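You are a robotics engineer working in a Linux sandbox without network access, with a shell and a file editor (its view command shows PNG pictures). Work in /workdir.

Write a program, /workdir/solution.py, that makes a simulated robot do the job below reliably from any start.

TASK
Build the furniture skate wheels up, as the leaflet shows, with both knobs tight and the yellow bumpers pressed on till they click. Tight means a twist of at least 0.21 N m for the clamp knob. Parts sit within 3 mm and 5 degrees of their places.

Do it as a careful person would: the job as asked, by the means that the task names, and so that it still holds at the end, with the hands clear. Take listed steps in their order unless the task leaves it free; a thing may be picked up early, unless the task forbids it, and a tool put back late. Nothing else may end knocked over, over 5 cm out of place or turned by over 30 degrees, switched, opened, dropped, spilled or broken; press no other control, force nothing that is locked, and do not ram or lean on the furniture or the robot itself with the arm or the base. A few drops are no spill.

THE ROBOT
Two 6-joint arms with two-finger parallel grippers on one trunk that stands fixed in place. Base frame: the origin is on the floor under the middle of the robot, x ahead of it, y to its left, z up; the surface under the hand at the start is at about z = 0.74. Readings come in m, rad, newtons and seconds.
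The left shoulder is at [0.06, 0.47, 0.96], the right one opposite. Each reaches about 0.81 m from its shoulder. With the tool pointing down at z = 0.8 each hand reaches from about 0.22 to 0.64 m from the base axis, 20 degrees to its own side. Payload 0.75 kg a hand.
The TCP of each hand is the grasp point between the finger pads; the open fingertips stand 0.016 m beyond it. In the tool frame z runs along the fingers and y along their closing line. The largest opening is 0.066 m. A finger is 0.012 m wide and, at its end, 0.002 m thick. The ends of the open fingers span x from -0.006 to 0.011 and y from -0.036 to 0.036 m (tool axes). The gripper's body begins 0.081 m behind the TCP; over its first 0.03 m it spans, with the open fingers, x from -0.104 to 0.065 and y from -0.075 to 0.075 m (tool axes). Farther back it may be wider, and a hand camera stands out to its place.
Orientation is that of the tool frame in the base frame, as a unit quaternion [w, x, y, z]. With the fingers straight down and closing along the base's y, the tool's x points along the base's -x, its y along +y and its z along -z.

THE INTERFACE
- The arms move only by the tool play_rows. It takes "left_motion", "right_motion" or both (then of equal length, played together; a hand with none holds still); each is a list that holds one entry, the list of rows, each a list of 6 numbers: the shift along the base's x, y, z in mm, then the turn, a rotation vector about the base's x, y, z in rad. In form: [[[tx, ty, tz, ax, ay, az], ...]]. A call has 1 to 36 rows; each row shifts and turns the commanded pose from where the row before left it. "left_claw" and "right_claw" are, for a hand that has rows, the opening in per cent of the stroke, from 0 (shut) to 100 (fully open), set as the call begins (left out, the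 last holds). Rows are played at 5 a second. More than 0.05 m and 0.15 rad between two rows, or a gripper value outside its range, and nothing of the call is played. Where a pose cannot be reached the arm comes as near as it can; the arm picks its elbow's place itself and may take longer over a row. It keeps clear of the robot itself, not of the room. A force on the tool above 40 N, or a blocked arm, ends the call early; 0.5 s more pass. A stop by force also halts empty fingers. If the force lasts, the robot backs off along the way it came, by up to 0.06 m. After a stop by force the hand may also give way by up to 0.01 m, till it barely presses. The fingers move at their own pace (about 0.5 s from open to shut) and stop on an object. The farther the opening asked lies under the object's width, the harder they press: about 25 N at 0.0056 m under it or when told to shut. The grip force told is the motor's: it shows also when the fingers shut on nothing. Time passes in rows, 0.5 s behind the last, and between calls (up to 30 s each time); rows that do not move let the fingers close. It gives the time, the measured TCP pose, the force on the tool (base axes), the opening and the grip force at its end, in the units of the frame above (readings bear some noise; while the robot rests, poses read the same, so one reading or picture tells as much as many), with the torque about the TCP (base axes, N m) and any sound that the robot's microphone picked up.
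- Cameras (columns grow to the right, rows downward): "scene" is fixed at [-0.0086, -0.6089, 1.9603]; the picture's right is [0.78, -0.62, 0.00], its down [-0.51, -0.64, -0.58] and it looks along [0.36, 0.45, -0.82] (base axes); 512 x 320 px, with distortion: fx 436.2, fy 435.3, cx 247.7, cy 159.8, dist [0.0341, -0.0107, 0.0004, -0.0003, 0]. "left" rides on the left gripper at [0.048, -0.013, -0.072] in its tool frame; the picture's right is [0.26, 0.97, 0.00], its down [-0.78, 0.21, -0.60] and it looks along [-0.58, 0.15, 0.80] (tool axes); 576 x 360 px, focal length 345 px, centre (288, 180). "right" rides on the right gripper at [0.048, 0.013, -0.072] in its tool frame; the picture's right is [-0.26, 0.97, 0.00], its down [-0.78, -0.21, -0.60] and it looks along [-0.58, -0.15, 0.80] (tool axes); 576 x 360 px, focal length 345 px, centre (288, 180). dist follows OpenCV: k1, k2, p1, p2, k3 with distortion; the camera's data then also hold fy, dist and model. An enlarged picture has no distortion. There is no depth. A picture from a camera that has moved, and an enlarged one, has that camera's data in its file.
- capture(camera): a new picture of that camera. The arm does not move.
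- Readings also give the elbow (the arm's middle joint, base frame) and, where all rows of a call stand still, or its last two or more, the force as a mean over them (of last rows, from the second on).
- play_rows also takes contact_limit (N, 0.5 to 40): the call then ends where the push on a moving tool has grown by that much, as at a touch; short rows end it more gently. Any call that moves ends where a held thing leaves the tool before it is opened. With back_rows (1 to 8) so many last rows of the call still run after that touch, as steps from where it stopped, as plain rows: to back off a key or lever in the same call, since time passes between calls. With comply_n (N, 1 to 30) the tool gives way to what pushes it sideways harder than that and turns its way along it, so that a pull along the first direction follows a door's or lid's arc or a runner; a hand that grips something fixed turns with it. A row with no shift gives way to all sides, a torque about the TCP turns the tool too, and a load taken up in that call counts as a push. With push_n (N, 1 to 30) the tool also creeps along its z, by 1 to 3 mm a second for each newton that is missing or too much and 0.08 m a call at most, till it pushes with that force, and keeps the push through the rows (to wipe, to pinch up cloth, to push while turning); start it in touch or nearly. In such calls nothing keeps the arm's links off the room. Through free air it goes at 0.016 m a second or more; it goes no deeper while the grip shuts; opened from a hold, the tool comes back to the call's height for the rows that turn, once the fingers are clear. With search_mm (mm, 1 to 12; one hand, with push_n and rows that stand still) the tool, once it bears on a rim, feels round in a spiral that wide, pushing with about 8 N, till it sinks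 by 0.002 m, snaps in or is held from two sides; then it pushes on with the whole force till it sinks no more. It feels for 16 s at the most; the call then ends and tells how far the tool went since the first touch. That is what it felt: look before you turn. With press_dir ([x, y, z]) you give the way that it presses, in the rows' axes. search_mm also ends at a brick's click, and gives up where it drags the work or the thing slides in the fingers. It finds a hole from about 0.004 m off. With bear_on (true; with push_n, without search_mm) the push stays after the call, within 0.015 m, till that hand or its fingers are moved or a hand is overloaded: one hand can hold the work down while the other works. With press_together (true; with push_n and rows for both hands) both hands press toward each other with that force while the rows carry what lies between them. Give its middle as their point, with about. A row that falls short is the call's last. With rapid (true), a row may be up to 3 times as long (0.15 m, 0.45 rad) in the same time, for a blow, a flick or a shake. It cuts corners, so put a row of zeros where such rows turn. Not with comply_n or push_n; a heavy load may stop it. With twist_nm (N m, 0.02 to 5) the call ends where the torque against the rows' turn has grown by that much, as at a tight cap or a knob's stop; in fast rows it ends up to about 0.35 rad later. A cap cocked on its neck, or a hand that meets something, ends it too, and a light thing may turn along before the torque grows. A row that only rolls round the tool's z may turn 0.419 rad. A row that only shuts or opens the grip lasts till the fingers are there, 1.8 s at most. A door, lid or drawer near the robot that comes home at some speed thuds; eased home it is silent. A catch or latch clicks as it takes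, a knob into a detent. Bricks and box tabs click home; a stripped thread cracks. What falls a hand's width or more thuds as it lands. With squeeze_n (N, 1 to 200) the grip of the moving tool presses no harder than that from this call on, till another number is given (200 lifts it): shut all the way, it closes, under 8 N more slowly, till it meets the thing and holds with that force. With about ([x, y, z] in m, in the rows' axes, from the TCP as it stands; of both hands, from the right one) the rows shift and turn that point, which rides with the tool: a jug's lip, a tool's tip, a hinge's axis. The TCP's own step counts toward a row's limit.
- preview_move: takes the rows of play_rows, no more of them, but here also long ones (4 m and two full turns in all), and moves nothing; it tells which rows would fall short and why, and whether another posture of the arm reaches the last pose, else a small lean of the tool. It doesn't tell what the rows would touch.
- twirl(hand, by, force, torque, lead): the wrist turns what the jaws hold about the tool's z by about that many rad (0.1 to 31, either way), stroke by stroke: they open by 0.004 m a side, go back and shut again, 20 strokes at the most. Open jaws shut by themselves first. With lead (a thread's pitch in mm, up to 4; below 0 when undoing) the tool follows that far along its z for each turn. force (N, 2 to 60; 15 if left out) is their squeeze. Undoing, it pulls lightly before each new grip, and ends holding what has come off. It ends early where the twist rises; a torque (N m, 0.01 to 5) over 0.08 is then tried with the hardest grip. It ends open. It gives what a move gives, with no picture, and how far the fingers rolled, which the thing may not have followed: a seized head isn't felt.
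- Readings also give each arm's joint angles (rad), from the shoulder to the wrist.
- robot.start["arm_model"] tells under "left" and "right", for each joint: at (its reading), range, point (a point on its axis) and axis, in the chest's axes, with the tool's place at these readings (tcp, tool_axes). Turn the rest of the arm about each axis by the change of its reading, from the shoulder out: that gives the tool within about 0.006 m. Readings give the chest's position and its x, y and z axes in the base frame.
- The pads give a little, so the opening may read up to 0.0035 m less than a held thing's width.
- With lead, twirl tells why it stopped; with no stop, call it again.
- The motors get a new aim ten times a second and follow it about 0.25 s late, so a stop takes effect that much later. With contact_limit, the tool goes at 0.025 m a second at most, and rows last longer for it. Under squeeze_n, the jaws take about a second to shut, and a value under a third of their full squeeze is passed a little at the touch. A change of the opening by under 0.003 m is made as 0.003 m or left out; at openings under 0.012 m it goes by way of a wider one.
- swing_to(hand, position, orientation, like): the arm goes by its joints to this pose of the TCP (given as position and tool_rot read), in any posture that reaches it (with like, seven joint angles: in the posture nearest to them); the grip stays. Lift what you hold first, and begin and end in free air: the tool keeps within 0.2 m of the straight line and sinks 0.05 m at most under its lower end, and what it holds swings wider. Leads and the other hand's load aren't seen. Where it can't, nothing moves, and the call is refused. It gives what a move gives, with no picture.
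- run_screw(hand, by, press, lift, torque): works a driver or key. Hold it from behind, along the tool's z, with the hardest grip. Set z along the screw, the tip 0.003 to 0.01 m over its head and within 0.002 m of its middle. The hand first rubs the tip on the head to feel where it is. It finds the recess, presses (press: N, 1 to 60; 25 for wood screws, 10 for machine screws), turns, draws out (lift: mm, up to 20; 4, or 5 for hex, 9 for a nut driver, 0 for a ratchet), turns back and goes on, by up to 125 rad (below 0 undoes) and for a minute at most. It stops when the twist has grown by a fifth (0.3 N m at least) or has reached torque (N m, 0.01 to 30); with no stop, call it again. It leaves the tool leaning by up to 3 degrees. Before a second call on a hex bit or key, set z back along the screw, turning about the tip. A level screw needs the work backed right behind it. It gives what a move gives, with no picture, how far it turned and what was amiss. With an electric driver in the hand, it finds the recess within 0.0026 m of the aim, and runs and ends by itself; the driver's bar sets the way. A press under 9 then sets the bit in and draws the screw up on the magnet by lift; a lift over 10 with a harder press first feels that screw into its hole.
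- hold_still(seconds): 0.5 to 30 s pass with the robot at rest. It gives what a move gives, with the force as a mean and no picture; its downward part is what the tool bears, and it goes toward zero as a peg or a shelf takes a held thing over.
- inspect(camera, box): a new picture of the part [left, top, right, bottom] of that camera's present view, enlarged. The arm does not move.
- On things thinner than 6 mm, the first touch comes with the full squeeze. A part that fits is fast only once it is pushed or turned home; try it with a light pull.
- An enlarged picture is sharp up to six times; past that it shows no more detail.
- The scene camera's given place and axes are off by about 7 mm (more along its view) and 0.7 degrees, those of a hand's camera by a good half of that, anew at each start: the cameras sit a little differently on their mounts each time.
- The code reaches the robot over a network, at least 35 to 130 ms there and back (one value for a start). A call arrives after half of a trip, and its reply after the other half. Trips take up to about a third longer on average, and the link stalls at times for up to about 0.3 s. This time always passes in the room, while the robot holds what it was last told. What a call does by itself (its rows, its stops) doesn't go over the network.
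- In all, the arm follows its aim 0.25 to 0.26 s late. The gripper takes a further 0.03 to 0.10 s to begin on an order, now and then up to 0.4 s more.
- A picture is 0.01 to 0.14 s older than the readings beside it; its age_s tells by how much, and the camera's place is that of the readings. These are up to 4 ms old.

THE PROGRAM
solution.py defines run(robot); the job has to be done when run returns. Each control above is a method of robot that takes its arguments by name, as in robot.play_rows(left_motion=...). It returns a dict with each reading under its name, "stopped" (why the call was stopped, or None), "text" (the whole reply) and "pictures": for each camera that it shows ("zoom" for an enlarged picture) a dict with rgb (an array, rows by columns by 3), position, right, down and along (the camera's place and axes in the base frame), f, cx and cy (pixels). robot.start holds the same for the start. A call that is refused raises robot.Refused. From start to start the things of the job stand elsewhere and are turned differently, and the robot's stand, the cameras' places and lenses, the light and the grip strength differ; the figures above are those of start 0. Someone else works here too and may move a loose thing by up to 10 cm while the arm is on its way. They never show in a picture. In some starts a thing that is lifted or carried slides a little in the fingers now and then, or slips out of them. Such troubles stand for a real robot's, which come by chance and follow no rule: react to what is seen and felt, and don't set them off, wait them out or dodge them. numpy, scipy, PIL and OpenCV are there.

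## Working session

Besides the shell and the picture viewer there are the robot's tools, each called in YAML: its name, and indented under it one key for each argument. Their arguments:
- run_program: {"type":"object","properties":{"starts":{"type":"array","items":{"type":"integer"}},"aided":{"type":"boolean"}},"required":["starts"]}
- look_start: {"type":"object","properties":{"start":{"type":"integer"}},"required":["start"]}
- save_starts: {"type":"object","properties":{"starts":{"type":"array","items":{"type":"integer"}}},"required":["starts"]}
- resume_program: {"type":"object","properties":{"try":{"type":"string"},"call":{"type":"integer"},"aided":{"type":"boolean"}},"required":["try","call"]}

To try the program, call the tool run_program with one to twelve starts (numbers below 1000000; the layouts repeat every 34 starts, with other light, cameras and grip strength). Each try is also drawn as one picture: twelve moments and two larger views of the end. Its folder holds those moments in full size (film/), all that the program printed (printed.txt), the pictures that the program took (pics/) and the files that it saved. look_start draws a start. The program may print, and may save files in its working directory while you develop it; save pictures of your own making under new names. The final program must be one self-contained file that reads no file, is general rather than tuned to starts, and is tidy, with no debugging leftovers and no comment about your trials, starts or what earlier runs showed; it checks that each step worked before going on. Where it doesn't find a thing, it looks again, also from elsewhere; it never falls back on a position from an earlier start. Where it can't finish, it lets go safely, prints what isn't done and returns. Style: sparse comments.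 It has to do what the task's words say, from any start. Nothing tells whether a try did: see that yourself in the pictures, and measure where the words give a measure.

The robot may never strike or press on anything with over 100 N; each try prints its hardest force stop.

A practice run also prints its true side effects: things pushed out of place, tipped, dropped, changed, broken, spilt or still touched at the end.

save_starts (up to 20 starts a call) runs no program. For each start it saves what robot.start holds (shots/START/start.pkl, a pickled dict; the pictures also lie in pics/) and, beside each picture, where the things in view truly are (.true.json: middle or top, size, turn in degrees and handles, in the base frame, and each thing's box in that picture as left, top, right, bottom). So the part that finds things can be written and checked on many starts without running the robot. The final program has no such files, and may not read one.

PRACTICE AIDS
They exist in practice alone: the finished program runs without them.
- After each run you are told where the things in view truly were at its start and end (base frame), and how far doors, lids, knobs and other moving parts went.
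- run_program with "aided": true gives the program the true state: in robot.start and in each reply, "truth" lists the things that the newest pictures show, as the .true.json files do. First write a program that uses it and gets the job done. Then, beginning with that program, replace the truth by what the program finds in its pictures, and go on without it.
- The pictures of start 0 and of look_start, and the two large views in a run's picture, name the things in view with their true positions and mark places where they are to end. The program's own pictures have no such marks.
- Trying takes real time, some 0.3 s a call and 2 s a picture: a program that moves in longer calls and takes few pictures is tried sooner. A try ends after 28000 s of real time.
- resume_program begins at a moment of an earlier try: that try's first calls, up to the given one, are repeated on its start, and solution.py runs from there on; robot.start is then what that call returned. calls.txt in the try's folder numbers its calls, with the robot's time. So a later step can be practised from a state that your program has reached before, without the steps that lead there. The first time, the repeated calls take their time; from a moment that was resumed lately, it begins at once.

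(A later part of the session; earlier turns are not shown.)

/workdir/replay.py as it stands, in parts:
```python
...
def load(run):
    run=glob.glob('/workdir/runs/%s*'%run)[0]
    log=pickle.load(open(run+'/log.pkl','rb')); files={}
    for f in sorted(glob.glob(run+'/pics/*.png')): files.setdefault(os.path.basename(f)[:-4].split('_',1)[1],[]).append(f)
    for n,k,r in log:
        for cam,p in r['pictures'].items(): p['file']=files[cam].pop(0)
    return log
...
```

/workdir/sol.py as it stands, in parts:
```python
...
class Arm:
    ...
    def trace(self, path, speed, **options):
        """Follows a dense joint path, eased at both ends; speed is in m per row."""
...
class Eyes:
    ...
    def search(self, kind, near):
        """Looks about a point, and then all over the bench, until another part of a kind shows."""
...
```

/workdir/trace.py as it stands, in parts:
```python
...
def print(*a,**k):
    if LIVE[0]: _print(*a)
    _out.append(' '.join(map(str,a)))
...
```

run_program:
  starts: [1,2,8,7,27,14]
  aided: true

```text
start 1: the program ran to its end; ended at 935 s after 589 calls; force stops 0; side effects: none; picture: runs/018_start1/film.png
truly, at the start (base frame, m): castor middle [0.52, 0.215, 0.775], turned -90.0 degrees; castor middle [0.654, 0.25, 0.775], turned 108.0 degrees; castor middle [0.52, -0.255, 0.775], turned -90.0 degrees; castor middle [0.647, -0.332, 0.775], turned -104.0 degrees; keeper bar middle [0.562, 0.375, 0.76], turned 71.0 degrees; keeper bar middle [0.514, -0.395, 0.76], turned 73.0 degrees; corner bumper middle [0.398, 0.215, 0.764], turned -145.0 degrees; corner bumper middle [0.364, 0.352, 0.757], turned -180.0 degrees; corner bumper middle [0.43, -0.245, 0.764], turned 90.0 degrees; corner bumper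 middle [0.357, -0.333, 0.75], turned 144.0 degrees; clamp knob middle [0.667, 0.321, 0.767], turned -139.0 degrees; clamp knob middle [0.597, -0.41, 0.767], turned 86.0 degrees; castor wheel middle [0.52, 0.215, 0.788], turned to 0.0 degrees (shut 0.0, open 360.0); skate deck middle [0.535, -0.02, 0.777], turned -90.0 degrees; skate job board middle [0.535, -0.02, 0.752], turned -90.0 degrees; castor wheel middle [0.654, 0.25, 0.788], turned to -0.0 degrees (shut 0.0, open 360.0)
truly, at the end (base frame, m): castor middle [0.601, 0.064, 0.796], turned -90.0 degrees; castor middle [0.473, 0.064, 0.796], turned 90.0 degrees; castor middle [0.472, -0.106, 0.796], turned 90.0 degrees; castor middle [0.6, -0.105, 0.796], turned -90.0 degrees; keeper bar middle [0.536, 0.065, 0.784], turned -90.0 degrees; keeper bar middle [0.536, -0.106, 0.784], turned -91.0 degrees; corner bumper middle [0.623, 0.117, 0.785], turned -80.0 degrees; corner bumper middle [0.449, 0.117, 0.785], turned -143.0 degrees; corner bumper middle [0.623, -0.157, 0.785], turned 103.0 degrees; corner bumper middle [0.449, -0.157, 0.785], turned 163.0 degrees; clamp knob middle [0.536, 0.065, 0.81], turned -165.0 degrees; clamp knob middle [0.536, -0.105, 0.81], turned 121.0 degrees; orange t-shirt middle [0.521, -0.621, 0.772], its own corners (two of the hem, then the upper outer ends) [[0.436, -0.635, 0.742], [0.513, -0.617, 0.741], [0.569, -0.719, 0.741], [0.464, -0.547, 0.741]], the middle of its top edge [0.611, -0.649, 0.742], 20% lying open; towel middle [0.522, 0.636, 0.761], its own corners [[0.486, 0.609, 0.743], [0.572, 0.531, 0.743], [0.551, 0.792, 0.745], [0.388, 0.637, 0.744]], 30% lying open; castor wheel middle [0.472, -0.106, 0.809], turned to -15.5 degrees (shut 0.0, open 360.0); castor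 wheel middle [0.473, 0.064, 0.809], turned to -4.9 degrees (shut 0.0, open 360.0)
truly, parts that move: castor wheel turns from 0 (shut) to 360 (open) degrees: 0 at the start, 0 to 0 on the way, -0 at the end; castor wheel turns from 0 (shut) to 360 (open) degrees: -0 at the start, -0.2 to -0 on the way, -0.2 at the end; castor wheel turns from 0 (shut) to 360 (open) degrees: 0 at the start, 0 to 0.6 on the way, 0.6 at the end; castor wheel turns from 0 (shut) to 360 (open) degrees: 0 at the start, -0.3 to 0 on the way, -0.3 at the end; castor wheel turns from 0 (shut) to 360 (open) degrees: -0.1 at the start, -0.1 to -0.1 on the way, -0.1 at the end; castor wheel turns from 0 (shut) to 360 (open) degrees: -0.2 at the start, -0.2 to -0.2 on the way, -0.2 at the end; castor wheel turns from 0 (shut) to 360 (open) degrees: -0.4 at the start, -0.4 to 0.4 on the way, 0.4 at the end; castor wheel turns from 0 (shut) to 360 (open) degrees: 0.3 at the start, 0.3 to 0.3 on the way, 0.3 at the end
bumper: dropped
bumper: it lies otherwise than it seemed
bumper: dropped
bumper: dropped
bumper: dropped
The skate is built.
calls 590 pics 128 time 935 cpu 96

start 2: the program ran to its end; ended at 934 s after 570 calls; force stops 0; side effects: none; picture: runs/018_start2/film.png
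truly, at the start (base frame, m): castor middle [0.52, 0.265, 0.775], turned -90.0 degrees; castor middle [0.7, 0.297, 0.773], turned -132.0 degrees; castor middle [0.67, -0.252, 0.775], turned 152.0 degrees; castor middle [0.664, -0.351, 0.775], turned 160.0 degrees; keeper bar middle [0.641, 0.437, 0.76], turned 9.0 degrees; keeper bar middle [0.501, -0.337, 0.76], turned -156.0 degrees; corner bumper middle [0.354, 0.254, 0.75], turned 172.0 degrees; corner bumper middle [0.36, 0.328, 0.75], turned -60.0 degrees; corner bumper middle [0.418, -0.21, 0.764], turned -30.0 degrees; corner bumper middle [0.35, -0.289, 0.75], turned -93.0 degrees; clamp knob middle [0.564, 0.395, 0.767], turned 41.0 degrees; clamp knob middle [0.592, -0.333, 0.767], turned 1.0 degrees; skate deck middle [0.535, 0.03, 0.777], turned -90.0 degrees; castor wheel middle [0.52, 0.265, 0.788], turned to -0.0 degrees (shut 0.0, open 360.0); skate job board middle [0.535, 0.03, 0.752], turned -90.0 degrees; castor wheel middle [0.67, -0.252, 0.788], turned to -0.0 degrees (shut 0.0, open 360.0)
truly, at the end (base frame, m): castor middle [0.6, 0.115, 0.796], turned -90.0 degrees; castor middle [0.472, 0.115, 0.796], turned -89.0 degrees; castor middle [0.472, -0.055, 0.796], turned -90.0 degrees; castor middle [0.599, -0.056, 0.796], turned -90.0 degrees; keeper bar middle [0.536, 0.114, 0.784], turned -90.0 degrees; keeper bar middle [0.537, -0.054, 0.784], turned -90.0 degrees; corner bumper middle [0.449, 0.167, 0.785], turned 121.0 degrees; corner bumper middle [0.623, 0.167, 0.785], turned 60.0 degrees; corner bumper middle [0.623, -0.107, 0.785], turned -42.0 degrees; corner bumper middle [0.449, -0.107, 0.785], turned -76.0 degrees; clamp knob middle [0.536, 0.115, 0.81], turned 16.0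 degrees; clamp knob middle [0.536, -0.055, 0.81], turned 31.0 degrees; orange t-shirt middle [0.521, -0.571, 0.772], its own corners (two of the hem, then the upper outer ends) [[0.436, -0.585, 0.742], [0.513, -0.567, 0.741], [0.569, -0.669, 0.741], [0.464, -0.497, 0.741]], the middle of its top edge [0.611, -0.599, 0.742], 20% lying open; castor wheel middle [0.472, 0.115, 0.809], turned to 13.1 degrees (shut 0.0, open 360.0); towel middle [0.522, 0.686, 0.761], its own corners [[0.486, 0.659, 0.743], [0.572, 0.581, 0.743], [0.551, 0.842, 0.745], [0.388, 0.687, 0.744]], 30% lying open; castor wheel middle [0.6, 0.115, 0.809], turned to 1.3 degrees (shut 0.0, open 360.0)
truly, parts that move: castor wheel turns from 0 (shut) to 360 (open) degrees: -0 at the start, -0 to -0 on the way, -0 at the end; castor wheel turns from 0 (shut) to 360 (open) degrees: -0 at the start, -0 to -0 on the way, 0 at the end; castor wheel turns from 0 (shut) to 360 (open) degrees: -0 at the start, -0 to -0 on the way, -0 at the end; castor wheel turns from 0 (shut) to 360 (open) degrees: -0 at the start, -9.7 to 13.1 on the way, 13.1 at the end; castor wheel turns from 0 (shut) to 360 (open) degrees: 7.1 at the start, 7.1 to 7.1 on the way, 7.1 at the end; castor wheel turns from 0 (shut) to 360 (open) degrees: 4.1 at the start, 4.1 to 4.1 on the way, 4.1 at the end; castor wheel turns from 0 (shut) to 360 (open) degrees: 4.5 at the start, 4.5 to 4.5 on the way, 4.5 at the end; castor wheel turns from 0 (shut) to 360 (open) degrees: 8.4 at the start, 8.4 to 8.4 on the way, 8.4 at the end
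clamp knob: dropped
bumper: dropped
bumper: dropped
bumper: dropped
bumper: dropped
The skate is built.
calls 571 pics 130 time 934 cpu 102

start 8: the program ran to its end; ended at 959 s after 600 calls; force stops 0; side effects: none; picture: runs/018_start8/film.png
truly, at the start (base frame, m): castor middle [0.52, 0.165, 0.775], turned -90.0 degrees; castor middle [0.686, 0.197, 0.775], turned -48.0 degrees; castor middle [0.52, -0.305, 0.775], turned -90.0 degrees; castor middle [0.657, -0.327, 0.775], turned 25.0 degrees; keeper bar middle [0.653, 0.342, 0.76], turned 84.0 degrees; keeper bar middle [0.565, -0.395, 0.76], turned -90.0 degrees; corner bumper middle [0.43, 0.155, 0.764], turned 90.0 degrees; corner bumper middle [0.349, 0.212, 0.75], turned -21.0 degrees; corner bumper middle [0.437, -0.482, 0.764], turned -166.0 degrees; corner bumper middle [0.442, -0.328, 0.764], turned 37.0 degrees; clamp knob middle [0.609, 0.251, 0.767], turned -153.0 degrees; clamp knob middle [0.666, -0.47, 0.767], turned -64.0 degrees; castor wheel middle [0.52, 0.165, 0.788], turned to 0.0 degrees (shut 0.0, open 360.0); castor wheel middle [0.52, -0.305, 0.788], turned to 0.0 degrees (shut 0.0, open 360.0); skate deck middle [0.535, -0.07, 0.777], turned -90.0 degrees; skate job board middle [0.535, -0.07, 0.752], turned -90.0 degrees
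truly, at the end (base frame, m): castor middle [0.6, 0.015, 0.796], turned -90.0 degrees; castor middle [0.472, 0.015, 0.796], turned -90.0 degrees; castor middle [0.599, -0.156, 0.796], turned -90.0 degrees; castor middle [0.471, -0.155, 0.796], turned -91.0 degrees; keeper bar middle [0.536, 0.015, 0.784], turned -90.0 degrees; keeper bar middle [0.535, -0.155, 0.784], turned -90.0 degrees; corner bumper middle [0.675, 0.078, 0.764], turned 69.0 degrees; corner bumper middle [0.623, 0.066, 0.785], turned 85.0 degrees; corner bumper middle [0.449, 0.067, 0.785], turned -91.0 degrees; corner bumper middle [0.673, -0.215, 0.764], turned 113.0 degrees; clamp knob middle [0.536, 0.015, 0.81], turned 180.0 degrees; clamp knob middle [0.535, -0.155, 0.81], turned -103.0 degrees; towel middle [0.522, 0.586, 0.761], its own corners [[0.486, 0.559, 0.743], [0.572, 0.481, 0.743], [0.551, 0.742, 0.745], [0.388, 0.587, 0.744]], 30% lying open; castor wheel middle [0.471, -0.155, 0.809], turned to 7.4 degrees (shut 0.0, open 360.0); orange t-shirt middle [0.521, -0.671, 0.772], its own corners (two of the hem, then the upper outer ends) [[0.436, -0.685, 0.742], [0.513, -0.667, 0.741], [0.569, -0.769, 0.741], [0.464, -0.597, 0.741]], the middle of its top edge [0.611, -0.699, 0.742], 20% lying open; castor wheel middle [0.599, -0.156, 0.809], turned to -0.9 degrees (shut 0.0, open 360.0)
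truly, parts that move: castor wheel turns from 0 (shut) to 360 (open) degrees: 0 at the start, 0 to 0 on the way, -0 at the end; castor wheel turns from 0 (shut) to 360 (open) degrees: 0 at the start, 0 to 0 on the way, 0 at the end; castor wheel turns from 0 (shut) to 360 (open) degrees: 0 at the start, -1 to 0 on the way, -1 at the end; castor wheel turns from 0 (shut) to 360 (open) degrees: 0 at the start, 0 to 0 on the way, 0 at the end; castor wheel turns from 0 (shut) to 360 (open) degrees: -0 at the start, -0 to -0 on the way, -0 at the end; castor wheel turns from 0 (shut) to 360 (open) degrees: -0.6 at the start, -0.6 to -0.6 on the way, -0.6 at the end; castor wheel turns from 0 (shut) to 360 (open) degrees: -0.4 at the start, -0.4 to -0.4 on the way, -0.4 at the end; castor wheel turns from 0 (shut) to 360 (open) degrees: -1.1 at the start, -1.1 to -1.1 on the way, -1.1 at the end
bumper: no way was found to bring it there
bumper: no way was found to bring it there
bumper: no way was found to bring it there
bumper: no way was found to bring it there
GAVE UP a bumper could not be fitted
Not fitted: 2 x bumper.
calls 601 pics 166 time 959 cpu 150

start 7: the program ran to its end; ended at 1036 s after 637 calls; force stops 1, the hardest at 40 N; side effects: none; picture: runs/018_start7/film.png
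truly, at the start (base frame, m): castor middle [0.562, 0.278, 0.775], turned 3.0 degrees; castor middle [0.587, 0.491, 0.771], turned 140.0 degrees; castor middle [0.57, -0.205, 0.775], turned -90.0 degrees; castor middle [0.68, -0.205, 0.775], turned -90.0 degrees; keeper bar middle [0.704, 0.351, 0.76], turned 51.0 degrees; keeper bar middle [0.677, -0.305, 0.76], turned 12.0 degrees; corner bumper middle [0.48, 0.255, 0.764], turned 90.0 degrees; corner bumper middle [0.481, 0.384, 0.764], turned -29.0 degrees; corner bumper middle [0.48, -0.195, 0.764], turned 90.0 degrees; corner bumper middle [0.439, -0.327, 0.764], turned 90.0 degrees; clamp knob middle [0.674, 0.438, 0.767], turned -27.0 degrees; clamp knob middle [0.567, -0.382, 0.767], turned 145.0 degrees; castor wheel middle [0.57, -0.205, 0.788], turned to -0.0 degrees (shut 0.0, open 360.0); castor wheel middle [0.562, 0.278, 0.788], turned to 0.0 degrees (shut 0.0, open 360.0); skate deck middle [0.585, 0.03, 0.777], turned -90.0 degrees; skate job board middle [0.585, 0.03, 0.752], turned -90.0 degrees
truly, at the end (base frame, m): castor middle [0.523, 0.116, 0.796], turned -90.0 degrees; castor middle [0.65, 0.115, 0.796], turned 90.0 degrees; castor middle [0.523, -0.054, 0.796], turned -90.0 degrees; castor middle [0.651, -0.054, 0.796], turned -90.0 degrees; keeper bar middle [0.586, 0.116, 0.784], turned -90.0 degrees; keeper bar middle [0.587, -0.054, 0.784], turned 90.0 degrees; corner bumper middle [0.499, 0.168, 0.785], turned -6.0 degrees; corner bumper middle [0.673, 0.168, 0.785], turned -28.0 degrees; corner bumper middle [0.673, -0.106, 0.785], turned 77.0 degrees; corner bumper middle [0.499, -0.106, 0.785], turned -124.0 degrees; clamp knob middle [0.586, 0.116, 0.81], turned -60.0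 degrees; clamp knob middle [0.586, -0.054, 0.81], turned -164.0 degrees; orange t-shirt middle [0.571, -0.571, 0.772], its own corners (two of the hem, then the upper outer ends) [[0.486, -0.585, 0.742], [0.563, -0.567, 0.741], [0.619, -0.669, 0.741], [0.514, -0.497, 0.741]], the middle of its top edge [0.661, -0.599, 0.742], 20% lying open; castor wheel middle [0.523, 0.116, 0.809], turned to 0.1 degrees (shut 0.0, open 360.0); towel middle [0.572, 0.686, 0.761], its own corners [[0.536, 0.659, 0.743], [0.622, 0.581, 0.743], [0.601, 0.842, 0.745], [0.438, 0.687, 0.744]], 30% lying open
truly, parts that move: castor wheel turns from 0 (shut) to 360 (open) degrees: -0 at the start, -0 to -0 on the way, 0 at the end; castor wheel turns from 0 (shut) to 360 (open) degrees: 0 at the start, 0 to 0 on the way, 0 at the end; castor wheel turns from 0 (shut) to 360 (open) degrees: -16 at the start, -16 to -16 on the way, -16 at the end; castor wheel turns from 0 (shut) to 360 (open) degrees: 0 at the start, 0 to 0.3 on the way, 0.1 at the end; castor wheel turns from 0 (shut) to 360 (open) degrees: -0 at the start, -0 to -0 on the way, -0 at the end; castor wheel turns from 0 (shut) to 360 (open) degrees: -0.8 at the start, -0.8 to -0.8 on the way, -0.8 at the end; castor wheel turns from 0 (shut) to 360 (open) degrees: -0.4 at the start, -0.4 to -0.4 on the way, -0.4 at the end; castor wheel turns from 0 (shut) to 360 (open) degrees: -13.4 at the start, -13.4 to -13.4 on the way, -13.4 at the end
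clamp knob: dropped
bumper: dropped
bumper: dropped
bumper: dropped
bumper: dropped
The skate is built.
calls 638 pics 138 time 1036 cpu 100

start 27: the program ran to its end; ended at 1475 s after 991 calls; force stops 0; side effects: none; picture: runs/018_start27/film.png
truly, at the start (base frame, m): castor middle [0.564, 0.247, 0.775], turned 156.0 degrees; castor middle [0.603, 0.381, 0.775], turned -133.0 degrees; castor middle [0.727, -0.345, 0.775], turned 177.0 degrees; castor middle [0.653, -0.257, 0.775], turned 43.0 degrees; keeper bar middle [0.728, 0.321, 0.76], turned 101.0 degrees; keeper bar middle [0.582, -0.468, 0.758], turned 155.0 degrees; corner bumper middle [0.51, 0.408, 0.764], turned 67.0 degrees; corner bumper middle [0.46, 0.234, 0.764], turned 59.0 degrees; corner bumper middle [0.453, -0.246, 0.764], turned -53.0 degrees; corner bumper middle [0.442, -0.379, 0.764], turned -167.0 degrees; clamp knob middle [0.706, 0.4, 0.767], turned 178.0 degrees; clamp knob middle [0.656, -0.419, 0.767], turned -17.0 degrees; castor wheel middle [0.564, 0.247, 0.788], turned to -0.0 degrees (shut 0.0, open 360.0); skate deck middle [0.585, -0.02, 0.777], turned -90.0 degrees; skate job board middle [0.585, -0.02, 0.752], turned -90.0 degrees; castor wheel middle [0.603, 0.381, 0.788], turned to -0.0 degrees (shut 0.0, open 360.0)
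truly, at the end (base frame, m): castor middle [0.649, 0.065, 0.796], turned 90.0 degrees; castor middle [0.521, 0.065, 0.796], turned 90.0 degrees; castor middle [0.52, -0.105, 0.796], turned -90.0 degrees; castor middle [0.649, -0.105, 0.796], turned 90.0 degrees; keeper bar middle [0.585, 0.065, 0.784], turned 90.0 degrees; keeper bar middle [0.584, -0.105, 0.784], turned -90.0 degrees; corner bumper middle [0.524, 0.32, 0.764], turned -41.0 degrees; corner bumper middle [0.672, 0.117, 0.786], turned 92.0 degrees; corner bumper middle [0.453, -0.246, 0.764], turned -53.0 degrees; corner bumper middle [0.442, -0.379, 0.764], turned -167.0 degrees; clamp knob middle [0.585, 0.065, 0.81], turned 150.0 degrees; clamp knob middle [0.585, -0.105, 0.81], turned 16.0 degrees; orange t-shirt middle [0.571, -0.621, 0.772], its own corners (two of the hem, then the upper outer ends) [[0.486, -0.635, 0.742], [0.563, -0.617, 0.741], [0.619, -0.719, 0.741], [0.514, -0.547, 0.741]], the middle of its top edge [0.661, -0.649, 0.742], 20% lying open; towel middle [0.572, 0.636, 0.761], its own corners [[0.536, 0.609, 0.743], [0.622, 0.531, 0.743], [0.601, 0.792, 0.745], [0.438, 0.637, 0.744]], 30% lying open; castor wheel middle [0.52, -0.105, 0.809], turned to 108.1 degrees (shut 0.0, open 360.0)
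truly, parts that move: castor wheel turns from 0 (shut) to 360 (open) degrees: -0 at the start, -0 to 0.8 on the way, 0.8 at the end; castor wheel turns from 0 (shut) to 360 (open) degrees: -0 at the start, -0 to -0 on the way, -0 at the end; castor wheel turns from 0 (shut) to 360 (open) degrees: -0 at the start, -0 to -0 on the way, -0 at the end; castor wheel turns from 0 (shut) to 360 (open) degrees: 0 at the start, 0 to 0 on the way, 0 at the end; castor wheel turns from 0 (shut) to 360 (open) degrees: 0.3 at the start, 0.3 to 0.3 on the way, 0.3 at the end; castor wheel turns from 0 (shut) to 360 (open) degrees: 0.3 at the start, 0.3 to 0.3 on the way, 0.3 at the end; castor wheel turns from 0 (shut) to 360 (open) degrees: 0.3 at the start, 0.3 to 0.3 on the way, 0.3 at the end; castor wheel turns from 0 (shut) to 360 (open) degrees: -35.7 at the start, -35.7 to -35.7 on the way, -35.7 at the end
bumper: it has shifted too far in the fingers
bumper: it has shifted too far in the fingers
bumper: it has shifted too far in the fingers
bumper: it has shifted too far in the fingers
GAVE UP a bumper could not be fitted
Not fitted: 4 x bumper.
calls 992 pics 217 time 1475 cpu 106

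start 14: the program ran to its end; ended at 1057 s after 659 calls; force stops 7, the hardest at 40 N; side effects: none; picture: runs/018_start14/film.png
truly, at the start (base frame, m): castor middle [0.52, 0.265, 0.775], turned -90.0 degrees; castor middle [0.582, 0.359, 0.775], turned -83.0 degrees; castor middle [0.685, -0.307, 0.775], turned -30.0 degrees; castor middle [0.549, -0.373, 0.775], turned 7.0 degrees; keeper bar middle [0.651, 0.365, 0.76], turned 3.0 degrees; keeper bar middle [0.58, -0.241, 0.76], turned -179.0 degrees; corner bumper middle [0.369, 0.271, 0.758], turned -9.0 degrees; corner bumper middle [0.381, 0.332, 0.764], turned -135.0 degrees; corner bumper middle [0.356, -0.188, 0.75], turned 142.0 degrees; corner bumper middle [0.383, -0.271, 0.764], turned 115.0 degrees; clamp knob middle [0.565, 0.446, 0.767], turned 153.0 degrees; clamp knob middle [0.62, -0.455, 0.755], turned -176.0 degrees; skate deck middle [0.535, 0.03, 0.777], turned -90.0 degrees; castor wheel middle [0.52, 0.265, 0.788], turned to 0.0 degrees (shut 0.0, open 360.0); skate job board middle [0.535, 0.03, 0.752], turned -90.0 degrees; castor wheel middle [0.549, -0.373, 0.788], turned to 0.0 degrees (shut 0.0, open 360.0)
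truly, at the end (base frame, m): castor middle [0.472, 0.115, 0.796], turned -90.0 degrees; castor middle [0.601, 0.115, 0.796], turned -90.0 degrees; castor middle [0.473, -0.054, 0.796], turned 90.0 degrees; castor middle [0.6, -0.054, 0.796], turned 91.0 degrees; keeper bar middle [0.536, 0.115, 0.784], turned -90.0 degrees; keeper bar middle [0.537, -0.054, 0.784], turned -90.0 degrees; corner bumper middle [0.449, 0.168, 0.785], turned 17.0 degrees; corner bumper middle [0.623, 0.168, 0.785], turned -120.0 degrees; corner bumper middle [0.45, -0.106, 0.785], turned 82.0 degrees; corner bumper middle [0.624, -0.106, 0.785], turned 109.0 degrees; clamp knob middle [0.536, 0.116, 0.81], turned 121.0 degrees; clamp knob middle [0.537, -0.054, 0.81], turned -121.0 degrees; orange t-shirt middle [0.521, -0.571, 0.772], its own corners (two of the hem, then the upper outer ends) [[0.436, -0.585, 0.742], [0.513, -0.567, 0.741], [0.569, -0.669, 0.741], [0.464, -0.497, 0.741]], the middle of its top edge [0.611, -0.599, 0.742], 20% lying open; castor wheel middle [0.472, 0.115, 0.809], turned to -6.5 degrees (shut 0.0, open 360.0); towel middle [0.522, 0.686, 0.761], its own corners [[0.486, 0.659, 0.743], [0.572, 0.581, 0.743], [0.551, 0.842, 0.745], [0.388, 0.687, 0.744]], 30% lying open
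truly, parts that move: castor wheel turns from 0 (shut) to 360 (open) degrees: 0 at the start, -0.1 to 0 on the way, -0.1 at the end; castor wheel turns from 0 (shut) to 360 (open) degrees: 0 at the start, 0 to 0 on the way, 0 at the end; castor wheel turns from 0 (shut) to 360 (open) degrees: -0 at the start, -0 to -0 on the way, -0 at the end; castor wheel turns from 0 (shut) to 360 (open) degrees: -0 at the start, -0 to -0 on the way, 0 at the end; castor wheel turns from 0 (shut) to 360 (open) degrees: 2.3 at the start, 2.3 to 2.3 on the way, 2.3 at the end; castor wheel turns from 0 (shut) to 360 (open) degrees: 2.1 at the start, 2.1 to 2.1 on the way, 2.1 at the end; castor wheel turns from 0 (shut) to 360 (open) degrees: 10.4 at the start, 10.4 to 10.4 on the way, 10.4 at the end; castor wheel turns from 0 (shut) to 360 (open) degrees: -70.8 at the start, -70.8 to -6.3 on the way, -6.5 at the end
bumper: dropped
bumper: dropped
bumper: dropped
bumper: stopped in row 2 (right hand): the force on the tool passed its limit at 40 N (the readings are from after the stop); the commanded pose is now the measured one
bumper: the fingers did not close on it
The skate is built.
calls 660 pics 146 time 1057 cpu 112
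```

```bash
cd /workdir; cat > drops.py <<'E'
import sys,glob,re
for f in sorted(glob.glob('runs/%s*/trace.txt'%sys.argv[1])):
    print('==',f.split('/')[1]); o=''
    for l in open(f):
        w=l.split()
        if not w: continue
        if ' DROP ' in l: o+='\n%s D %s'%(w[0],w[2][:2])
        elif ' STUDY ' in l:
            m=re.search(r'(\d) rank (\S+) n \d+ at \[(.*?)\].*lean (\S+) afloat (\S+)',l)
            o+=' S(%s %s [%s] L%.0f a%.0f)'%(m[1],m[2],' '.join('%.0f'%float(x) for x in m[3].split()),float(m[4]),float(m[5])) if m else ' S-'
        elif 'STAGE' in l: o+=' stage'
        elif (l[0].isalpha()) and 'dropped' not in l: o+=' <'+l.strip().split(': ')[-1][:24]+'>'
    print('\n'.join(re.sub(r'( <[^>]*>)(\1)+',r'\1*',x)[:260] for x in o.split('\n') if x))
E
python3 drops.py 018
```

```text
== 018_start1
32 D ca S(3 0.96 [108 -262 -21] L0 a0)
74 D ca S(3 0.78 [-32 -193 8] L98 a-1)
137 D ca S(3 0.86 [88 158 -2] L40 a1)
187 D ca S(3 0.86 [44 156 -3] L37 a1)
231 D ke S(3 0.95 [31 189 -10] L14 a0)
276 D ke S(3 0.77 [24 -181 -20] L5 a-1)
321 D cl S(3 0.91 [52 -220 -21] L1 a-0)
364 D cl S(3 0.94 [108 256 -22] L1 a-1)
403 D bu S(3 0.98 [65 138 25] L155 a1) <it lies otherwise than i>
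452 D bu S(3 0.99 [-96 202 -1] L179 a-0)
498 D bu S(3 1.00 [-52 -198 -21] L3 a-1)
553 D bu S(3 1.00 [-124 -252 -21] L1 a-0) <The skate is built.>
== 018_start14
31 D ca S(3 0.99 [70 -141 9] L15 a1)
76 D ca S(3 0.94 [87 -240 -14] L13 a0)
119 D ca S(3 0.97 [74 131 9] L17 a1)
159 D ca S(3 0.89 [-24 164 -7] L28 a1)
205 D ke S(3 1.00 [91 214 -21] L1 a-0) <the fingers did not clos> S(3 0.97 [44 -271 -20] L0 a1)
274 D ke S(3 0.92 [14 -136 -0] L1 a-0) stage
335 D cl S(3 0.90 [-4 -213 -22] L2 a-1)
378 D cl S- S- S(3 0.83 [42 218 -22] L0 a-1)
435 D bu S(3 0.97 [87 137 1] L3 a1)
471 D bu S(3 0.99 [-113 172 -15] L22 a0)
518 D bu S(3 1.00 [-73 -258 -21] L0 a-0)
582 D bu S(3 0.99 [-180 -222 -36] L1 a-1) <the force on the tool pa> <the fingers did not clos> S(3 0.98 [-181 -226 -36] L1 a-2) <The skate is built.>
== 018_start2
28 D ca S(3 0.97 [76 -126 9] L17 a1)
69 D ca S(3 0.96 [45 -179 -7] L26 a1)
112 D ca S(3 0.98 [1 218 -21] L0 a0)
154 D ca S(3 0.76 [80 205 9] L99 a-0)
192 D ke S(3 0.93 [95 313 -22] L0 a-1)
235 D ke S(3 0.99 [4 -243 -21] L1 a-0)
277 D cl S(3 0.88 [57 -241 -21] L2 a-1)
320 D cl S- S- S(3 0.91 [39 301 -22] L2 a-1)
379 D bu S(3 0.98 [51 154 -4] L90 a-0)
426 D bu S(3 0.95 [-18 124 1] L1 a0) stage
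487 D bu S(3 0.96 [88 -137 1] L0 a1)
520 D bu S(3 0.99 [-150 -279 -1] L180 a-0) <The skate is built.>
== 018_start27
31 D ca S(3 0.97 [68 -193 -21] L0 a-0)
74 D ca S(3 0.97 [53 -206 -20] L0 a0)
116 D ca S(3 0.97 [9 200 -21] L0 a0)
157 D ca S(3 0.92 [-64 92 8] L0 a8)
199 D ke S(3 0.97 [96 230 -21] L1 a-0)
242 D ke S(3 0.98 [34 -282 -21] L0 a0)
284 D cl S(3 0.92 [72 -296 -21] L1 a-1)
325 D cl S(3 0.91 [112 325 -22] L2 a-1)
378 D bu S(3 0.98 [88 136 10] L33 a1) <it has shifted too far i>* <GAVE UP a bumper could n> <4 x bumper.>
== 018_start7
29 D ca S(3 0.91 [66 -76 8] L0 a8)
70 D ca S(3 0.93 [-44 -121 6] L10 a0)
110 D ca S(3 0.97 [73 132 9] L16 a1)
151 D ca S(3 0.96 [-44 142 0] L0 a0) <the held thing left the > S(3 0.87 [-47 146 4] L39 a1)
208 D ke <the left arm did not get> <it has shifted too far i>
277 D ke S(3 0.89 [31 -148 -0] L0 a-0) <it has shifted too far i>
342 D cl S(3 0.84 [24 -193 -22] L3 a-1)
391 D cl S(3 0.92 [86 349 -22] L1 a-1)
442 D bu S(3 1.00 [31 211 -20] L1 a1) stage
506 D bu S(3 1.00 [-111 177 -21] L1 a-0)
553 D bu S(3 0.94 [42 -232 -20] L4 a-0)
599 D bu S(3 0.99 [23 -209 -1] L178 a-1) <The skate is built.>
== 018_start8
33 D ca S(3 0.93 [64 -85 0] L0 a0)
53 D ca S(3 0.83 [9 -202 10] L100 a1)
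101 D ca S(3 0.53 [59 66 8] L18 a-2)
143 D ca S(3 0.98 [14 132 2] L4 a3)
185 D ke S(3 1.00 [24 146 -0] L0 a-0)
230 D ke S(3 0.99 [41 -256 -21] L1 a-0) <the fingers did not clos> S(3 0.90 [87 -318 -21] L1 a0)
290 D cl S- S(3 -0.30 [60 87 20] L167 a-9) S(3 0.91 [64 -235 -6] L90 a-0)
350 D cl S- S(3 0.94 [44 174 -22] L2 a-1)
396 D bu S(3 0.97 [140 148 -20] L2 a-0) <the left arm did not get>
445 D bu S(3 0.92 [-45 -133 -0] L2 a-1)
489 D bu S(3 1.00 [138 -145 -21] L2 a-0) <no way was found to brin> S(3 1.00 [138 -145 -21] L2 a-1) <no way was found to brin> S(3 1.00 [138 -145 -21] L1 a-0) <no way was found to brin> S(3 0.99 [137 -145 -2] L178 a-1) <no way was found to brin> S(3 1.00 [138 
```

```bash
cd /workdir; sed -n '/^378 DROP/,$p' runs/018_start27/trace.txt | grep -v ' step \| look \|found' | cut -c1-200 | head -42
```

```text
378 DROP bumper [80.9 140.8 57.9]
bumper: dropped
388 609.1 STUDY bumper 3 rank 0.98 n 131 at [88.0 136.0 9.5] yaw -44 lean 33.0 afloat 1.4 [([0.676, 0.111, 0.793], 33)]
388 609.1   face 0.7214380820732997 1.0075643
388 609.1   face 0.5589341226945683 1.01227
388 609.1 PLAN bumper [87.0 137.0 0.0] left cost 1.9 from [-74.9 427.9 -21.0]  lean 45 q [-23  33 120  97  35  44] -> lean 45 q [ -26   61   53  -31   27 -133]
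390 615.9   refit bumper sc 1.00 n 64 shown 1.00 at [-74.7 428.0 -21.0] yaw -1 lean 0.2 x [0.2 0.0 -0.0 0.3 -0.1 -0.3]
390 615.9   face 0.9370015812618314 0.9966178
392 618.8   eased miss [-0.4 0.2 0.6 0.2 -0.0 0.1] F [-4.6, 2.5, 4.6] M [0.0, -0.03, 0.12] w 52.9 tq 0.11
393 620.3   width 0.0309
397 631.7   held bumper sc 0.93 n 67 shown 0.88 at [85.3 138.7 38.1] yaw -76 lean 1.1 x [0.3 -0.4 0.4 -0.2 0.4 -0.3]
bumper: it has shifted too far in the fingers
400 637.0   held bumper sc 0.97 n 69 shown 0.88 at [-57.9 298.4 28.4] yaw -143 lean 0.8 x [-0.0 0.1 -0.1 0.2 0.0 -0.4]
407 645.5   refit bumper sc 0.98 n 69 shown 1.00 at [-60.2 300.1 -21.0] yaw -142 lean 0.3 x [-0.1 -0.1 0.0 -0.3 0.4 0.5]
407 645.5 PLAN bumper [87.0 137.0 0.0] left cost 2.6 from [-60.2 300.1 -21.0]  lean 45 q [ -5  43  95 -63  51 -52] -> lean 45 q [ -26   61   54  -31   26 -133]
409 648.3   refit bumper sc 0.99 n 67 shown 1.00 at [-60.1 300.4 -20.6] yaw -141 lean 0.5 x [0.1 0.3 0.4 -0.2 -0.0 0.6]
409 648.3   face 0.9332875429834981 0.9922049
411 651.0   eased miss [-0.2 -0.4 -0.5 0.1 0.2 0.1] F [-9.0, 2.3, 4.7] M [-0.1, 0.17, -0.27] w 53.1 tq -0.16
412 652.5   width 0.0314
415 656.5   held bumper sc 0.75 n 54 shown 0.88 at [87.0 136.8 41.9] yaw -105 lean 1.4 x [0.4 -0.5 -0.9 -0.0 0.7 0.2]
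bumper: it has shifted too far in the fingers
418 661.2   held bumper sc 0.99 n 71 shown 0.88 at [-58.8 300.7 27.5] yaw -142 lean 1.1 x [-0.1 0.1 -0.2 -0.1 0.1 -0.0]
426 670.8   refit bumper sc 0.99 n 69 shown 1.00 at [-58.4 300.0 -20.9] yaw -142 lean 0.3 x [0.1 0.1 -0.1 -0.3 0.5 -0.3]
426 670.8 PLAN bumper [87.0 137.0 0.0] left cost 3.6 from [-58.4 300.0 -20.9]  lean 45 q [ -5  44  95 -63  51 -52] -> lean 45 q [ -26   61   53  -31   26 -133]
428 672.8   refit bumper sc 0.99 n 68 shown 1.00 at [-58.3 300.0 -20.7] yaw -141 lean 0.6 x [0.1 0.1 0.3 -0.2 -0.1 0.6]
428 672.8   face 0.9313294954147141 0.9965076
430 675.4   eased miss [-0.9 0.3 -0.4 -0.2 0.1 -0.0] F [-7.5, 1.0, 4.2] M [-0.12, 0.14, -0.29] w 53.3 tq -0.19
431 676.5   width 0.0312
434 680.5   held bumper sc 0.81 n 58 shown 0.88 at [85.1 137.4 40.0] yaw -105 lean 1.6 x [0.1 -0.3 -0.4 -0.1 0.7 0.1]
bumper: it has shifted too far in the fingers
437 685.6   held bumper sc 0.99 n 71 shown 0.88 at [-58.2 339.9 28.0] yaw -168 lean 0.9 x [-0.0 0.0 -0.2 0.0 0.2 -0.3]
445 694.9   refit bumper sc 0.98 n 68 shown 1.00 at [-60.1 340.5 -20.6] yaw -168 lean 0.9 x [0.1 0.1 0.3 -0.2 0.1 0.3]
445 694.9 PLAN bumper [87.0 137.0 0.0] left cost 4.6 from [-60.1 340.5 -20.6]  lean 45 q [ -2  38 108 -80  40 -47] -> lean 45 q [ -26   61   53  -31   26 -133]
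447 698.2   refit bumper sc 1.00 n 69 shown 1.00 at [-60.2 340.4 -20.4] yaw -168 lean 0.9 x [-0.1 -0.1 0.2 -0.2 -0.5 0.0]
447 698.2   face 0.9298855725437727 1.0
449 700.8   eased miss [-0.9 0.1 -1.3 -0.2 0.1 -0.0] F [-6.6, 1.1, 4.6] M [-0.19, 0.08, -0.24] w 53.2 tq -0.15
450 702.6   width 0.0309
453 706.9   held bumper sc 0.81 n 58 shown 0.87 at [83.9 136.7 38.0] yaw -149 lean 1.7 x [0.3 -0.2 -0.2 -0.2 0.3 0.6]
bumper: it has shifted too far in the fingers
456 712.6   held bumper sc 0.93 n 66 shown 0.87 at [-55.7 340.0 32.3] yaw 133 lean 1.3 x [-0.0 0.0 -0.2 0.0 0.1 0.2]
464 722.1   refit bumper sc 0.99 n 70 shown 1.00 at [-59.9 339.9 -21.1] yaw 133 lean 0.1 x [-0.3 0.1 -0.4 -0.1 0.4 0.2]
464 722.1 PLAN bumper [87.0 137.0 0.0] left cost 5.6 from [-59.9 339.9 -21.1]  lean 45 q [ -3  38 109 -81  39 -46] -> lean 45 q [ -26   61   53  -31   26 -133]
```

```bash
cd /workdir; sed -n '/^208 DROP/,/^342 DROP/p' runs/018_start7/trace.txt | grep -v ' step \| look \|found' | cut -c1-200 | head -50
```

```text
208 DROP keeper bar [82.0 240.7 120.7]
keeper bar: dropped
216 !  ['left hand out of reach, approached as far as the arm can: row 18 (row 18: joint 2 at its end (1 is at the shoulder); short by 0.004 m and 0.07 rad)']
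keeper bar: the left arm did not get where it was sent
217 365.4 PLAN keeper bar [0.0 85.0 3.0] left cost 4.3 from [103.5 260.4 -21.1]  lean 30 q [-24  67  39  29  60 118] -> lean 30 q [-41  53  61  28  46 128]
219 371.6   refit keeper bar sc 1.00 n 133 shown 0.80 at [104.0 260.0 -21.6] yaw 67 lean 0.4 x [0.5 -0.4 -0.5 0.3 -0.1 0.0]
223 376.8   eased miss [0.9 -0.6 2.0 0.1 0.1 0.3] F [-8.3, 2.1, 3.7] M [0.05, 0.26, 0.15] w 66.0 tq 0.09
224 378.4   width 0.0312
227 382.4   held keeper bar sc 0.94 n 130 shown 0.72 at [6.1 86.8 60.1] yaw 0 lean 3.4 x [4.4 0.7 -2.8 0.4 2.8 0.5]
keeper bar: it has shifted too far in the fingers
230 386.6   held keeper bar sc 0.92 n 127 shown 0.72 at [-21.3 218.9 26.0] yaw 37 lean 1.5 x [-0.1 0.1 0.0 -0.1 0.5 -0.1]
237 395.5   refit keeper bar sc 1.00 n 130 shown 0.82 at [-20.2 220.5 -20.6] yaw 37 lean 0.8 x [-0.6 0.5 0.1 0.2 -0.4 0.3]
237 395.5 PLAN keeper bar [0.0 85.0 3.0] left cost 1.7 from [-20.2 220.5 -20.6]  lean 25 q [-33  47  77  31  51  97] -> lean 25 q [-39  55  55  20  52 136]
239 397.5   refit keeper bar sc 1.00 n 135 shown 0.88 at [-20.1 220.6 -20.9] yaw 37 lean 0.6 x [0.1 0.1 -0.3 0.1 0.2 -0.0]
243 402.7   eased miss [-0.7 -0.6 0.3 -0.3 0.1 -0.3] F [-9.5, 6.5, 3.4] M [-0.15, -0.24, -0.17] w 50.2 tq -0.10
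244 403.8   width 0.0312
247 407.8   held keeper bar sc 0.98 n 140 shown 0.77 at [1.9 84.8 62.3] yaw 0 lean 1.9 x [0.0 0.0 -0.3 0.6 0.2 0.0]
250 411.3   held keeper bar sc 0.90 n 131 shown 0.74 at [-2.6 87.7 33.2] yaw 0 lean 5.0 x [-0.1 0.4 -2.6 4.0 -0.5 0.4]
250 411.3   part off [2.6 -2.7 5.3 -5.0 -0.1 -0.1]
253 415.4   held keeper bar sc 0.94 n 136 shown 0.76 at [2.0 86.0 39.2] yaw 0 lean 4.0 x [0.2 -0.4 -1.0 -3.4 -0.1 0.0]
253 415.4   part off [-2.0 -1.0 -0.7 4.0 0.4 -0.5]
256 419.4   held keeper bar sc 0.94 n 137 shown 0.78 at [-1.5 83.0 36.9] yaw -0 lean 0.5 x [-0.0 -0.0 -0.1 -0.7 0.0 0.0]
256 419.4   part off [1.5 2.0 1.6 0.4 -0.1 0.0]
266 430.2   refit keeper bar sc 0.96 n 126 shown 0.92 at [-0.9 85.4 1.7] yaw 0 lean 1.0 x [-0.3 -0.3 1.9 -0.9 -0.3 0.1]
266 430.2 PLAN keeper bar [0.0 -85.0 3.0] right cost 5.1 from [91.6 -335.1 -20.5]  lean 30 q [  7  62  48  29  57 107] -> lean 30 q [  46   65   38  -27   58 -124]
269 441.6   refit keeper bar sc 1.00 n 148 shown 0.87 at [91.8 -335.1 -20.4] yaw 102 lean 1.2 x [0.2 0.0 0.1 -0.3 -0.5 -0.2]
271 444.6   eased miss [-0.1 0.1 0.0 0.0 0.0 0.8] F [-19.5, -2.4, 3.7] M [-0.1, 0.24, 0.18] w 66.0 tq 0.13
272 446.2   width 0.0312
277 DROP keeper bar [21.5 -137.7 96.8]
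keeper bar: dropped
286 469.1 STUDY keeper bar 3 rank 0.89 n 422 at [30.7 -148.4 -0.1] yaw 113 lean 0.5 afloat -0.3 []
286 469.1 PLAN keeper bar [0.0 -85.0 3.0] right cost 5.5 from [30.7 -148.4 -0.1]  lean 29 q [ 26  64  39  25  60 118] -> lean 30 q [  46   65   38  -27   58 -124]
289 481.3   refit keeper bar sc 0.99 n 152 shown 1.00 at [31.0 -148.6 -0.2] yaw 114 lean 1.1 x [0.2 -0.1 -0.1 -0.3 -0.8 0.4]
292 485.8   eased miss [0.4 -0.2 1.6 0.2 0.5 0.1] F [-16.2, -7.9, 2.3] M [-0.03, -0.28, -0.07] w 66.0 tq -0.00
293 487.7   width 0.0321
297 499.0   held keeper bar sc 0.87 n 150 shown 0.90 at [3.7 -87.2 39.9] yaw 5 lean 2.3 x [8.4 0.8 5.5 0.3 -2.0 4.4]
300 503.3   held keeper bar sc 0.95 n 148 shown 0.88 at [2.8 -82.5 56.9] yaw -1 lean 3.0 x [0.3 0.1 -0.4 0.5 -0.5 -0.0]
300 503.3   part off [-2.8 -2.5 -18.4 -1.9 2.3 0.6]
keeper bar: it has shifted too far in the fingers
303 508.4   held keeper bar sc 0.95 n 149 shown 0.89 at [-21.2 -300.0 29.5] yaw -68 lean 1.3 x [-0.3 0.3 0.6 0.2 -0.2 0.0]
309 516.1   refit keeper bar sc 1.00 n 146 shown 0.96 at [-21.6 -299.7 -21.6] yaw -68 lean 0.4 x [-0.1 0.3 -0.7 0.4 0.1 0.0]
309 516.1 PLAN keeper bar [0.0 -85.0 3.0] right cost 2.9 from [-21.6 -299.7 -21.6]  lean 30 q [ 34  57  60 -32  73 -66] -> lean 30 q [  46   65   38  -27   58 -124]
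311 518.0   refit keeper bar sc 1.00 n 132 shown 0.86 at [-21.0 -299.5 -19.5] yaw -68 lean 0.9 x [0.6 0.2 2.1 -0.0 -0.6 -0.0]
313 520.7   eased miss [0.7 0.8 1.2 -0.1 0.2 -0.3] F [2.5, 2.3, 1.4] M [-0.17, 0.16, -0.14] w 50.6 tq -0.07
314 521.8   width 0.0312
317 526.5   held keeper bar sc 0.95 n 186 shown 0.78 at [1.0 -84.6 53.9] yaw 0 lean 1.9 x [0.5 -0.1 -6.0 -1.4 -0.4 0.2]
320 530.2   held keeper bar sc 0.96 n 188 shown 0.78 at [0.8 -87.6 38.5] yaw -0 lean 0.3 x [0.2 0.0 -0.0 -0.3 -0.1 -0.0]
320 530.2   part off [-0.8 2.6 0.0 0.3 -0.1 0.4]
332 543.8   refit keeper bar sc 0.95 n 170 shown 0.99 at [0.4 -84.8 1.3] yaw -0 lean 0.7 x [-0.5 0.0 1.4 -0.1 -0.7 -0.2]
332 543.8 PLAN clamp knob [0.0 -85.0 15.0] right cost 0.9 from [-17.6 -411.8 -21.0]  lean 30 q [  18   35  100  -46   28 -101] -> lean 30 q [  41   55   53   -9   43 -165]
```

```bash
cd /workdir; python3 - <<'E'
import replay,numpy as np
np.set_printoptions(precision=2,suppress=True,linewidth=200)
import re
for run in ('018_start7','018_start8'):
    log=replay.load(run); tr=open('runs/%s/trace.txt'%run).read().split('\n')
    k=[i for i,l in enumerate(tr) if 'did not get' in l][0]; print('\n'.join(x[:220] for x in tr[k-4:k+2]))
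    n=int(tr[k+1].split()[0])
    for i in range(n-5,n+1):
        nm,a,r=log[i]
        if nm=='play_rows':
            h='left'; print(i,len(a[h+'_motion'][0]),'t',r['time'],np.degrees(r[h+'_joint angles']).round().astype(int),r[h+'_force'],np.array(a[h+'_motion'][0]).sum(0))
E
```

```text
211 353.7   found clamp knob sc 0.48 n 26 shown 1.00 at [153.2 28.5 -10.9] yaw -25 lean 91.1 x [1.1 -0.3 -0.1 -0.2 -0.9 -5.6]
213 356.0 look left share 0.95 n 90 x [0.1 0.1 0.0 -0.1 -0.0 -0.1] sd [0.9 1.1 0.3 0.3 0.4 0.1]
215 359.0 look left share 0.98 n 89 x [-0.1 -0.2 0.1 0.1 -0.0 -0.3] sd [1.1 1.1 1.2 0.3 0.4 0.2]
216 !  ['left hand out of reach, approached as far as the arm can: row 18 (row 18: joint 2 at its end (1 is at the shoulder); short by 0.004 m and 0.07 rad)']
keeper bar: the left arm did not get where it was sent
217 365.4 PLAN keeper bar [0.0 85.0 3.0] left cost 4.3 from [103.5 260.4 -21.1]  lean 30 q [-24  67  39  29  60 118] -> lean 30 q [-41  53  61  28  46 128]
212 5 t 356.0 [  20   49    0   53  -25   52 -136] [0.2, -0.7, 4.1] [  26.07   48.52 -103.85   -0.04    0.05    0.24]
214 10 t 359.0 [ 30  63   0  34 -46  87 -67] [-19.4, 11.7, 2.0] [-57.74 -19.75 -15.99  -0.    -0.3    1.06]
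216 35 t 363.7 [15 70  0 10 -1 94 36] [3.1, -0.6, 3.5] [80.44 35.42 -8.09 -2.27  0.1   3.71]
408 649.6 look left share 0.94 n 121 x [-2.0 1.3 0.7 -0.2 -0.3 -0.1] sd [0.6 1.1 1.2 0.3 0.4 0.2]
408 649.6   refit bumper sc 0.99 n 57 shown 1.00 at [-184.5 280.7 -36.7] yaw -2 lean 0.9 x [1.5 -1.6 -1.6 0.2 -0.9 1.2]
408 649.6   face 0.9655970248698351 0.9834816
409 !  ["left hand out of reach, approached as far as the arm can: row 1 (row 1: the arm would meet the robot's body; short by 0.011 m and 0.017 rad)"]
bumper: the left arm did not get where it was sent
410 652.3 PLAN bumper [87.0 137.0 0.0] left cost 1.4 from [-184.5 280.7 -36.7]  lean 34 q [-29  44  91 -25  72 -29] -> lean 35 q [ -30   61   46  -26   43 -136]
405 9 t 643.6 [  28   55    0   48    4   34 -160] [17.2, -9.2, -5.0] [47.1  80.46 12.33 -0.77  0.44  0.43]
407 14 t 649.6 [ 62  12   0 137 -78  35 -50] [0.2, -0.9, 3.3] [-371.2    91.36  -80.91    0.34    0.02    0.14]
409 5 t 650.8 [ 62  12   0 137 -78  35 -50] [-0.6, 0.6, 2.8] [ 26.53  -9.03 -66.09  -0.01  -0.01   0.  ]
```

```bash
cd /workdir; sed -n '/^582 DROP/,$p' runs/018_start14/trace.txt | grep -v ' step \| look \|found' | cut -c1-200 | head -22; grep -c 'force on' runs/018_start14/trace.txt;  grep 'force on' runs/018_start14/trace.txt | cut -c1-30 | tr '\n' ' '; cat fake.py
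```

```text
582 DROP bumper [-86.0 -142.3 54.0]
bumper: dropped
592 957.5 STUDY bumper 3 rank 0.99 n 139 at [-179.6 -221.7 -35.7] yaw 71 lean 1.4 afloat -1.1 []
592 957.5   face 0.9848306198324028 1.0051086
592 957.5   face 0.9885090822032969 1.008444
592 957.5   face 0.9841127157946106 0.997543
592 957.5 PLAN bumper [-87.0 -137.0 0.0] right cost 0.5 from [-179.6 -221.7 -35.7]  lean 14 q [ 37  34 104  17  47  61] -> lean 15 q [ 38  43  79  17  53 106]
594 966.2   refit bumper sc 1.00 n 66 shown 1.00 at [-179.2 -222.2 -36.8] yaw 73 lean 1.2 x [0.5 -0.5 -1.2 0.1 0.2 1.6]
594 966.2   face 0.9790659555807352 1.0012707
599 ! stopped in row 2 (right hand): the force on the tool passed its limit  []
bumper: stopped in row 2 (right hand): the force on the tool passed its limit at 40 N (the readings are from after the stop); the commanded pose is now the measured one
600 973.7 PLAN bumper [-87.0 -137.0 0.0] right cost 0.5 from [-179.2 -222.2 -36.8]  lean 19 q [36 39 97 16 57 46] -> lean 20 q [36 45 75 23 59 87]
602 976.3   refit bumper sc 1.00 n 65 shown 1.00 at [-179.8 -222.4 -36.1] yaw 73 lean 0.5 x [-0.6 -0.4 0.7 0.9 0.3 0.5]
602 976.3   face 0.9899068534366757 0.99873096
607 981.8   eased miss [-0.3 0.5 -2.5 -0.1 0.4 0.8] F [-5.5, -8.7, 32.8] M [-0.73, 0.72, 0.11] w 54.5 tq -0.04
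608 ! stopped in row 1 (right hand): the force on the tool passed its limit  []
608 982.7   width 0.0492
bumper: the fingers did not close on it
619 999.8 STUDY bumper 3 rank 0.98 n 137 at [-181.2 -226.3 -36.3] yaw 0 lean 0.7 afloat -1.5 []
619 999.8   face 0.9835303521017109 1.002364
619 999.8   face 0.9864082404838033 1.001227
619 999.8   face 0.983071901958003 0.99750626
8
249 ! stopped in row 1 (right  554 ! stopped in row 6 (right  577 ! stopped in row 1 (right  599 ! stopped in row 2 (right  bumper: stopped in row 2 (righ 608 ! stopped in row 1 (right  627 ! stopped in row 1 (right  643 ! stopped in row 5 (right  """A kinematic stand-in with a crude renderer-free world: checks planning only."""
from dev import *
def world(s):
    d=pickle.load(open(f'shots/{s}/start.pkl','rb'))
    class R: start=d
    job=Job(R)
    for a in job.arms: a.base=inv(deck_pose(s)); a.mount=inv(a.read)@View(d['pictures'][a.side]).T
    for n,c,yaw,tilt in truth_parts(s):
        k=[k for k in KINDS if k.name==n][0]; R_=rot(2,(yaw+90)*DEG)
        if tilt>60: R_=rot(1,-np.pi/2) if k is BUMPERS else rot(0,np.pi/2*-np.sign(c[1]))
        elif tilt>6:
            j=0 if abs(abs(c[0])-.153)<abs(abs(c[1])-.439) else 1
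            R_=exp(np.cross(UP,np.eye(3)[j]*np.sign(c[j]))*tilt*DEG)@R_
        T=pose(c,R_)@pose(-UP*CENTRE[n]*MM); job.parts.append(Part(k,k.resting(R_,apply(T,k.middle))[0]))
    return job
if __name__=='__main__':
    import sys,time
    for s in map(int,sys.argv[1:]):
        job=world(s); out=[]; t=time.time()
        for kind in KINDS:
            for seat in sorted(kind.seats,key=lambda T:(-T[1,3],-T[0,3])):
                o=kind.name[0] if kind is not KNOBS else 'K'
                for _ in range(3):
                    try: arm,part,goal,first,last=job.plan(kind,seat)
                    except Setback as e: o+='XXX'; break
                    except ValueError: o+='none'; break
                    sg=lambda T:np.arccos(-T[2,2])/DEG*np.sign(T[2,0])
                    o+='%s%s%.0f/%.0f'%('' if arm.sign*seat[1,3]>0 else '!','' if goal is seat else '*',sg(part.T@first),sg(goal@last)); part.T=goal
                    part.moves+=1
                    if goal is seat: part.seat=seat; job.bench=job.bench+[x.moved(goal) for x in kind.solids]; break
                    o+='>'
                if kind is KNOBS: o+='s%d'%max(10*len(job.sweep(a,part,seat))-10 for a in job.arms)
                out.append(o)
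        print(s,' '.join(out),'%.0fs'%(time.time()-t))
```

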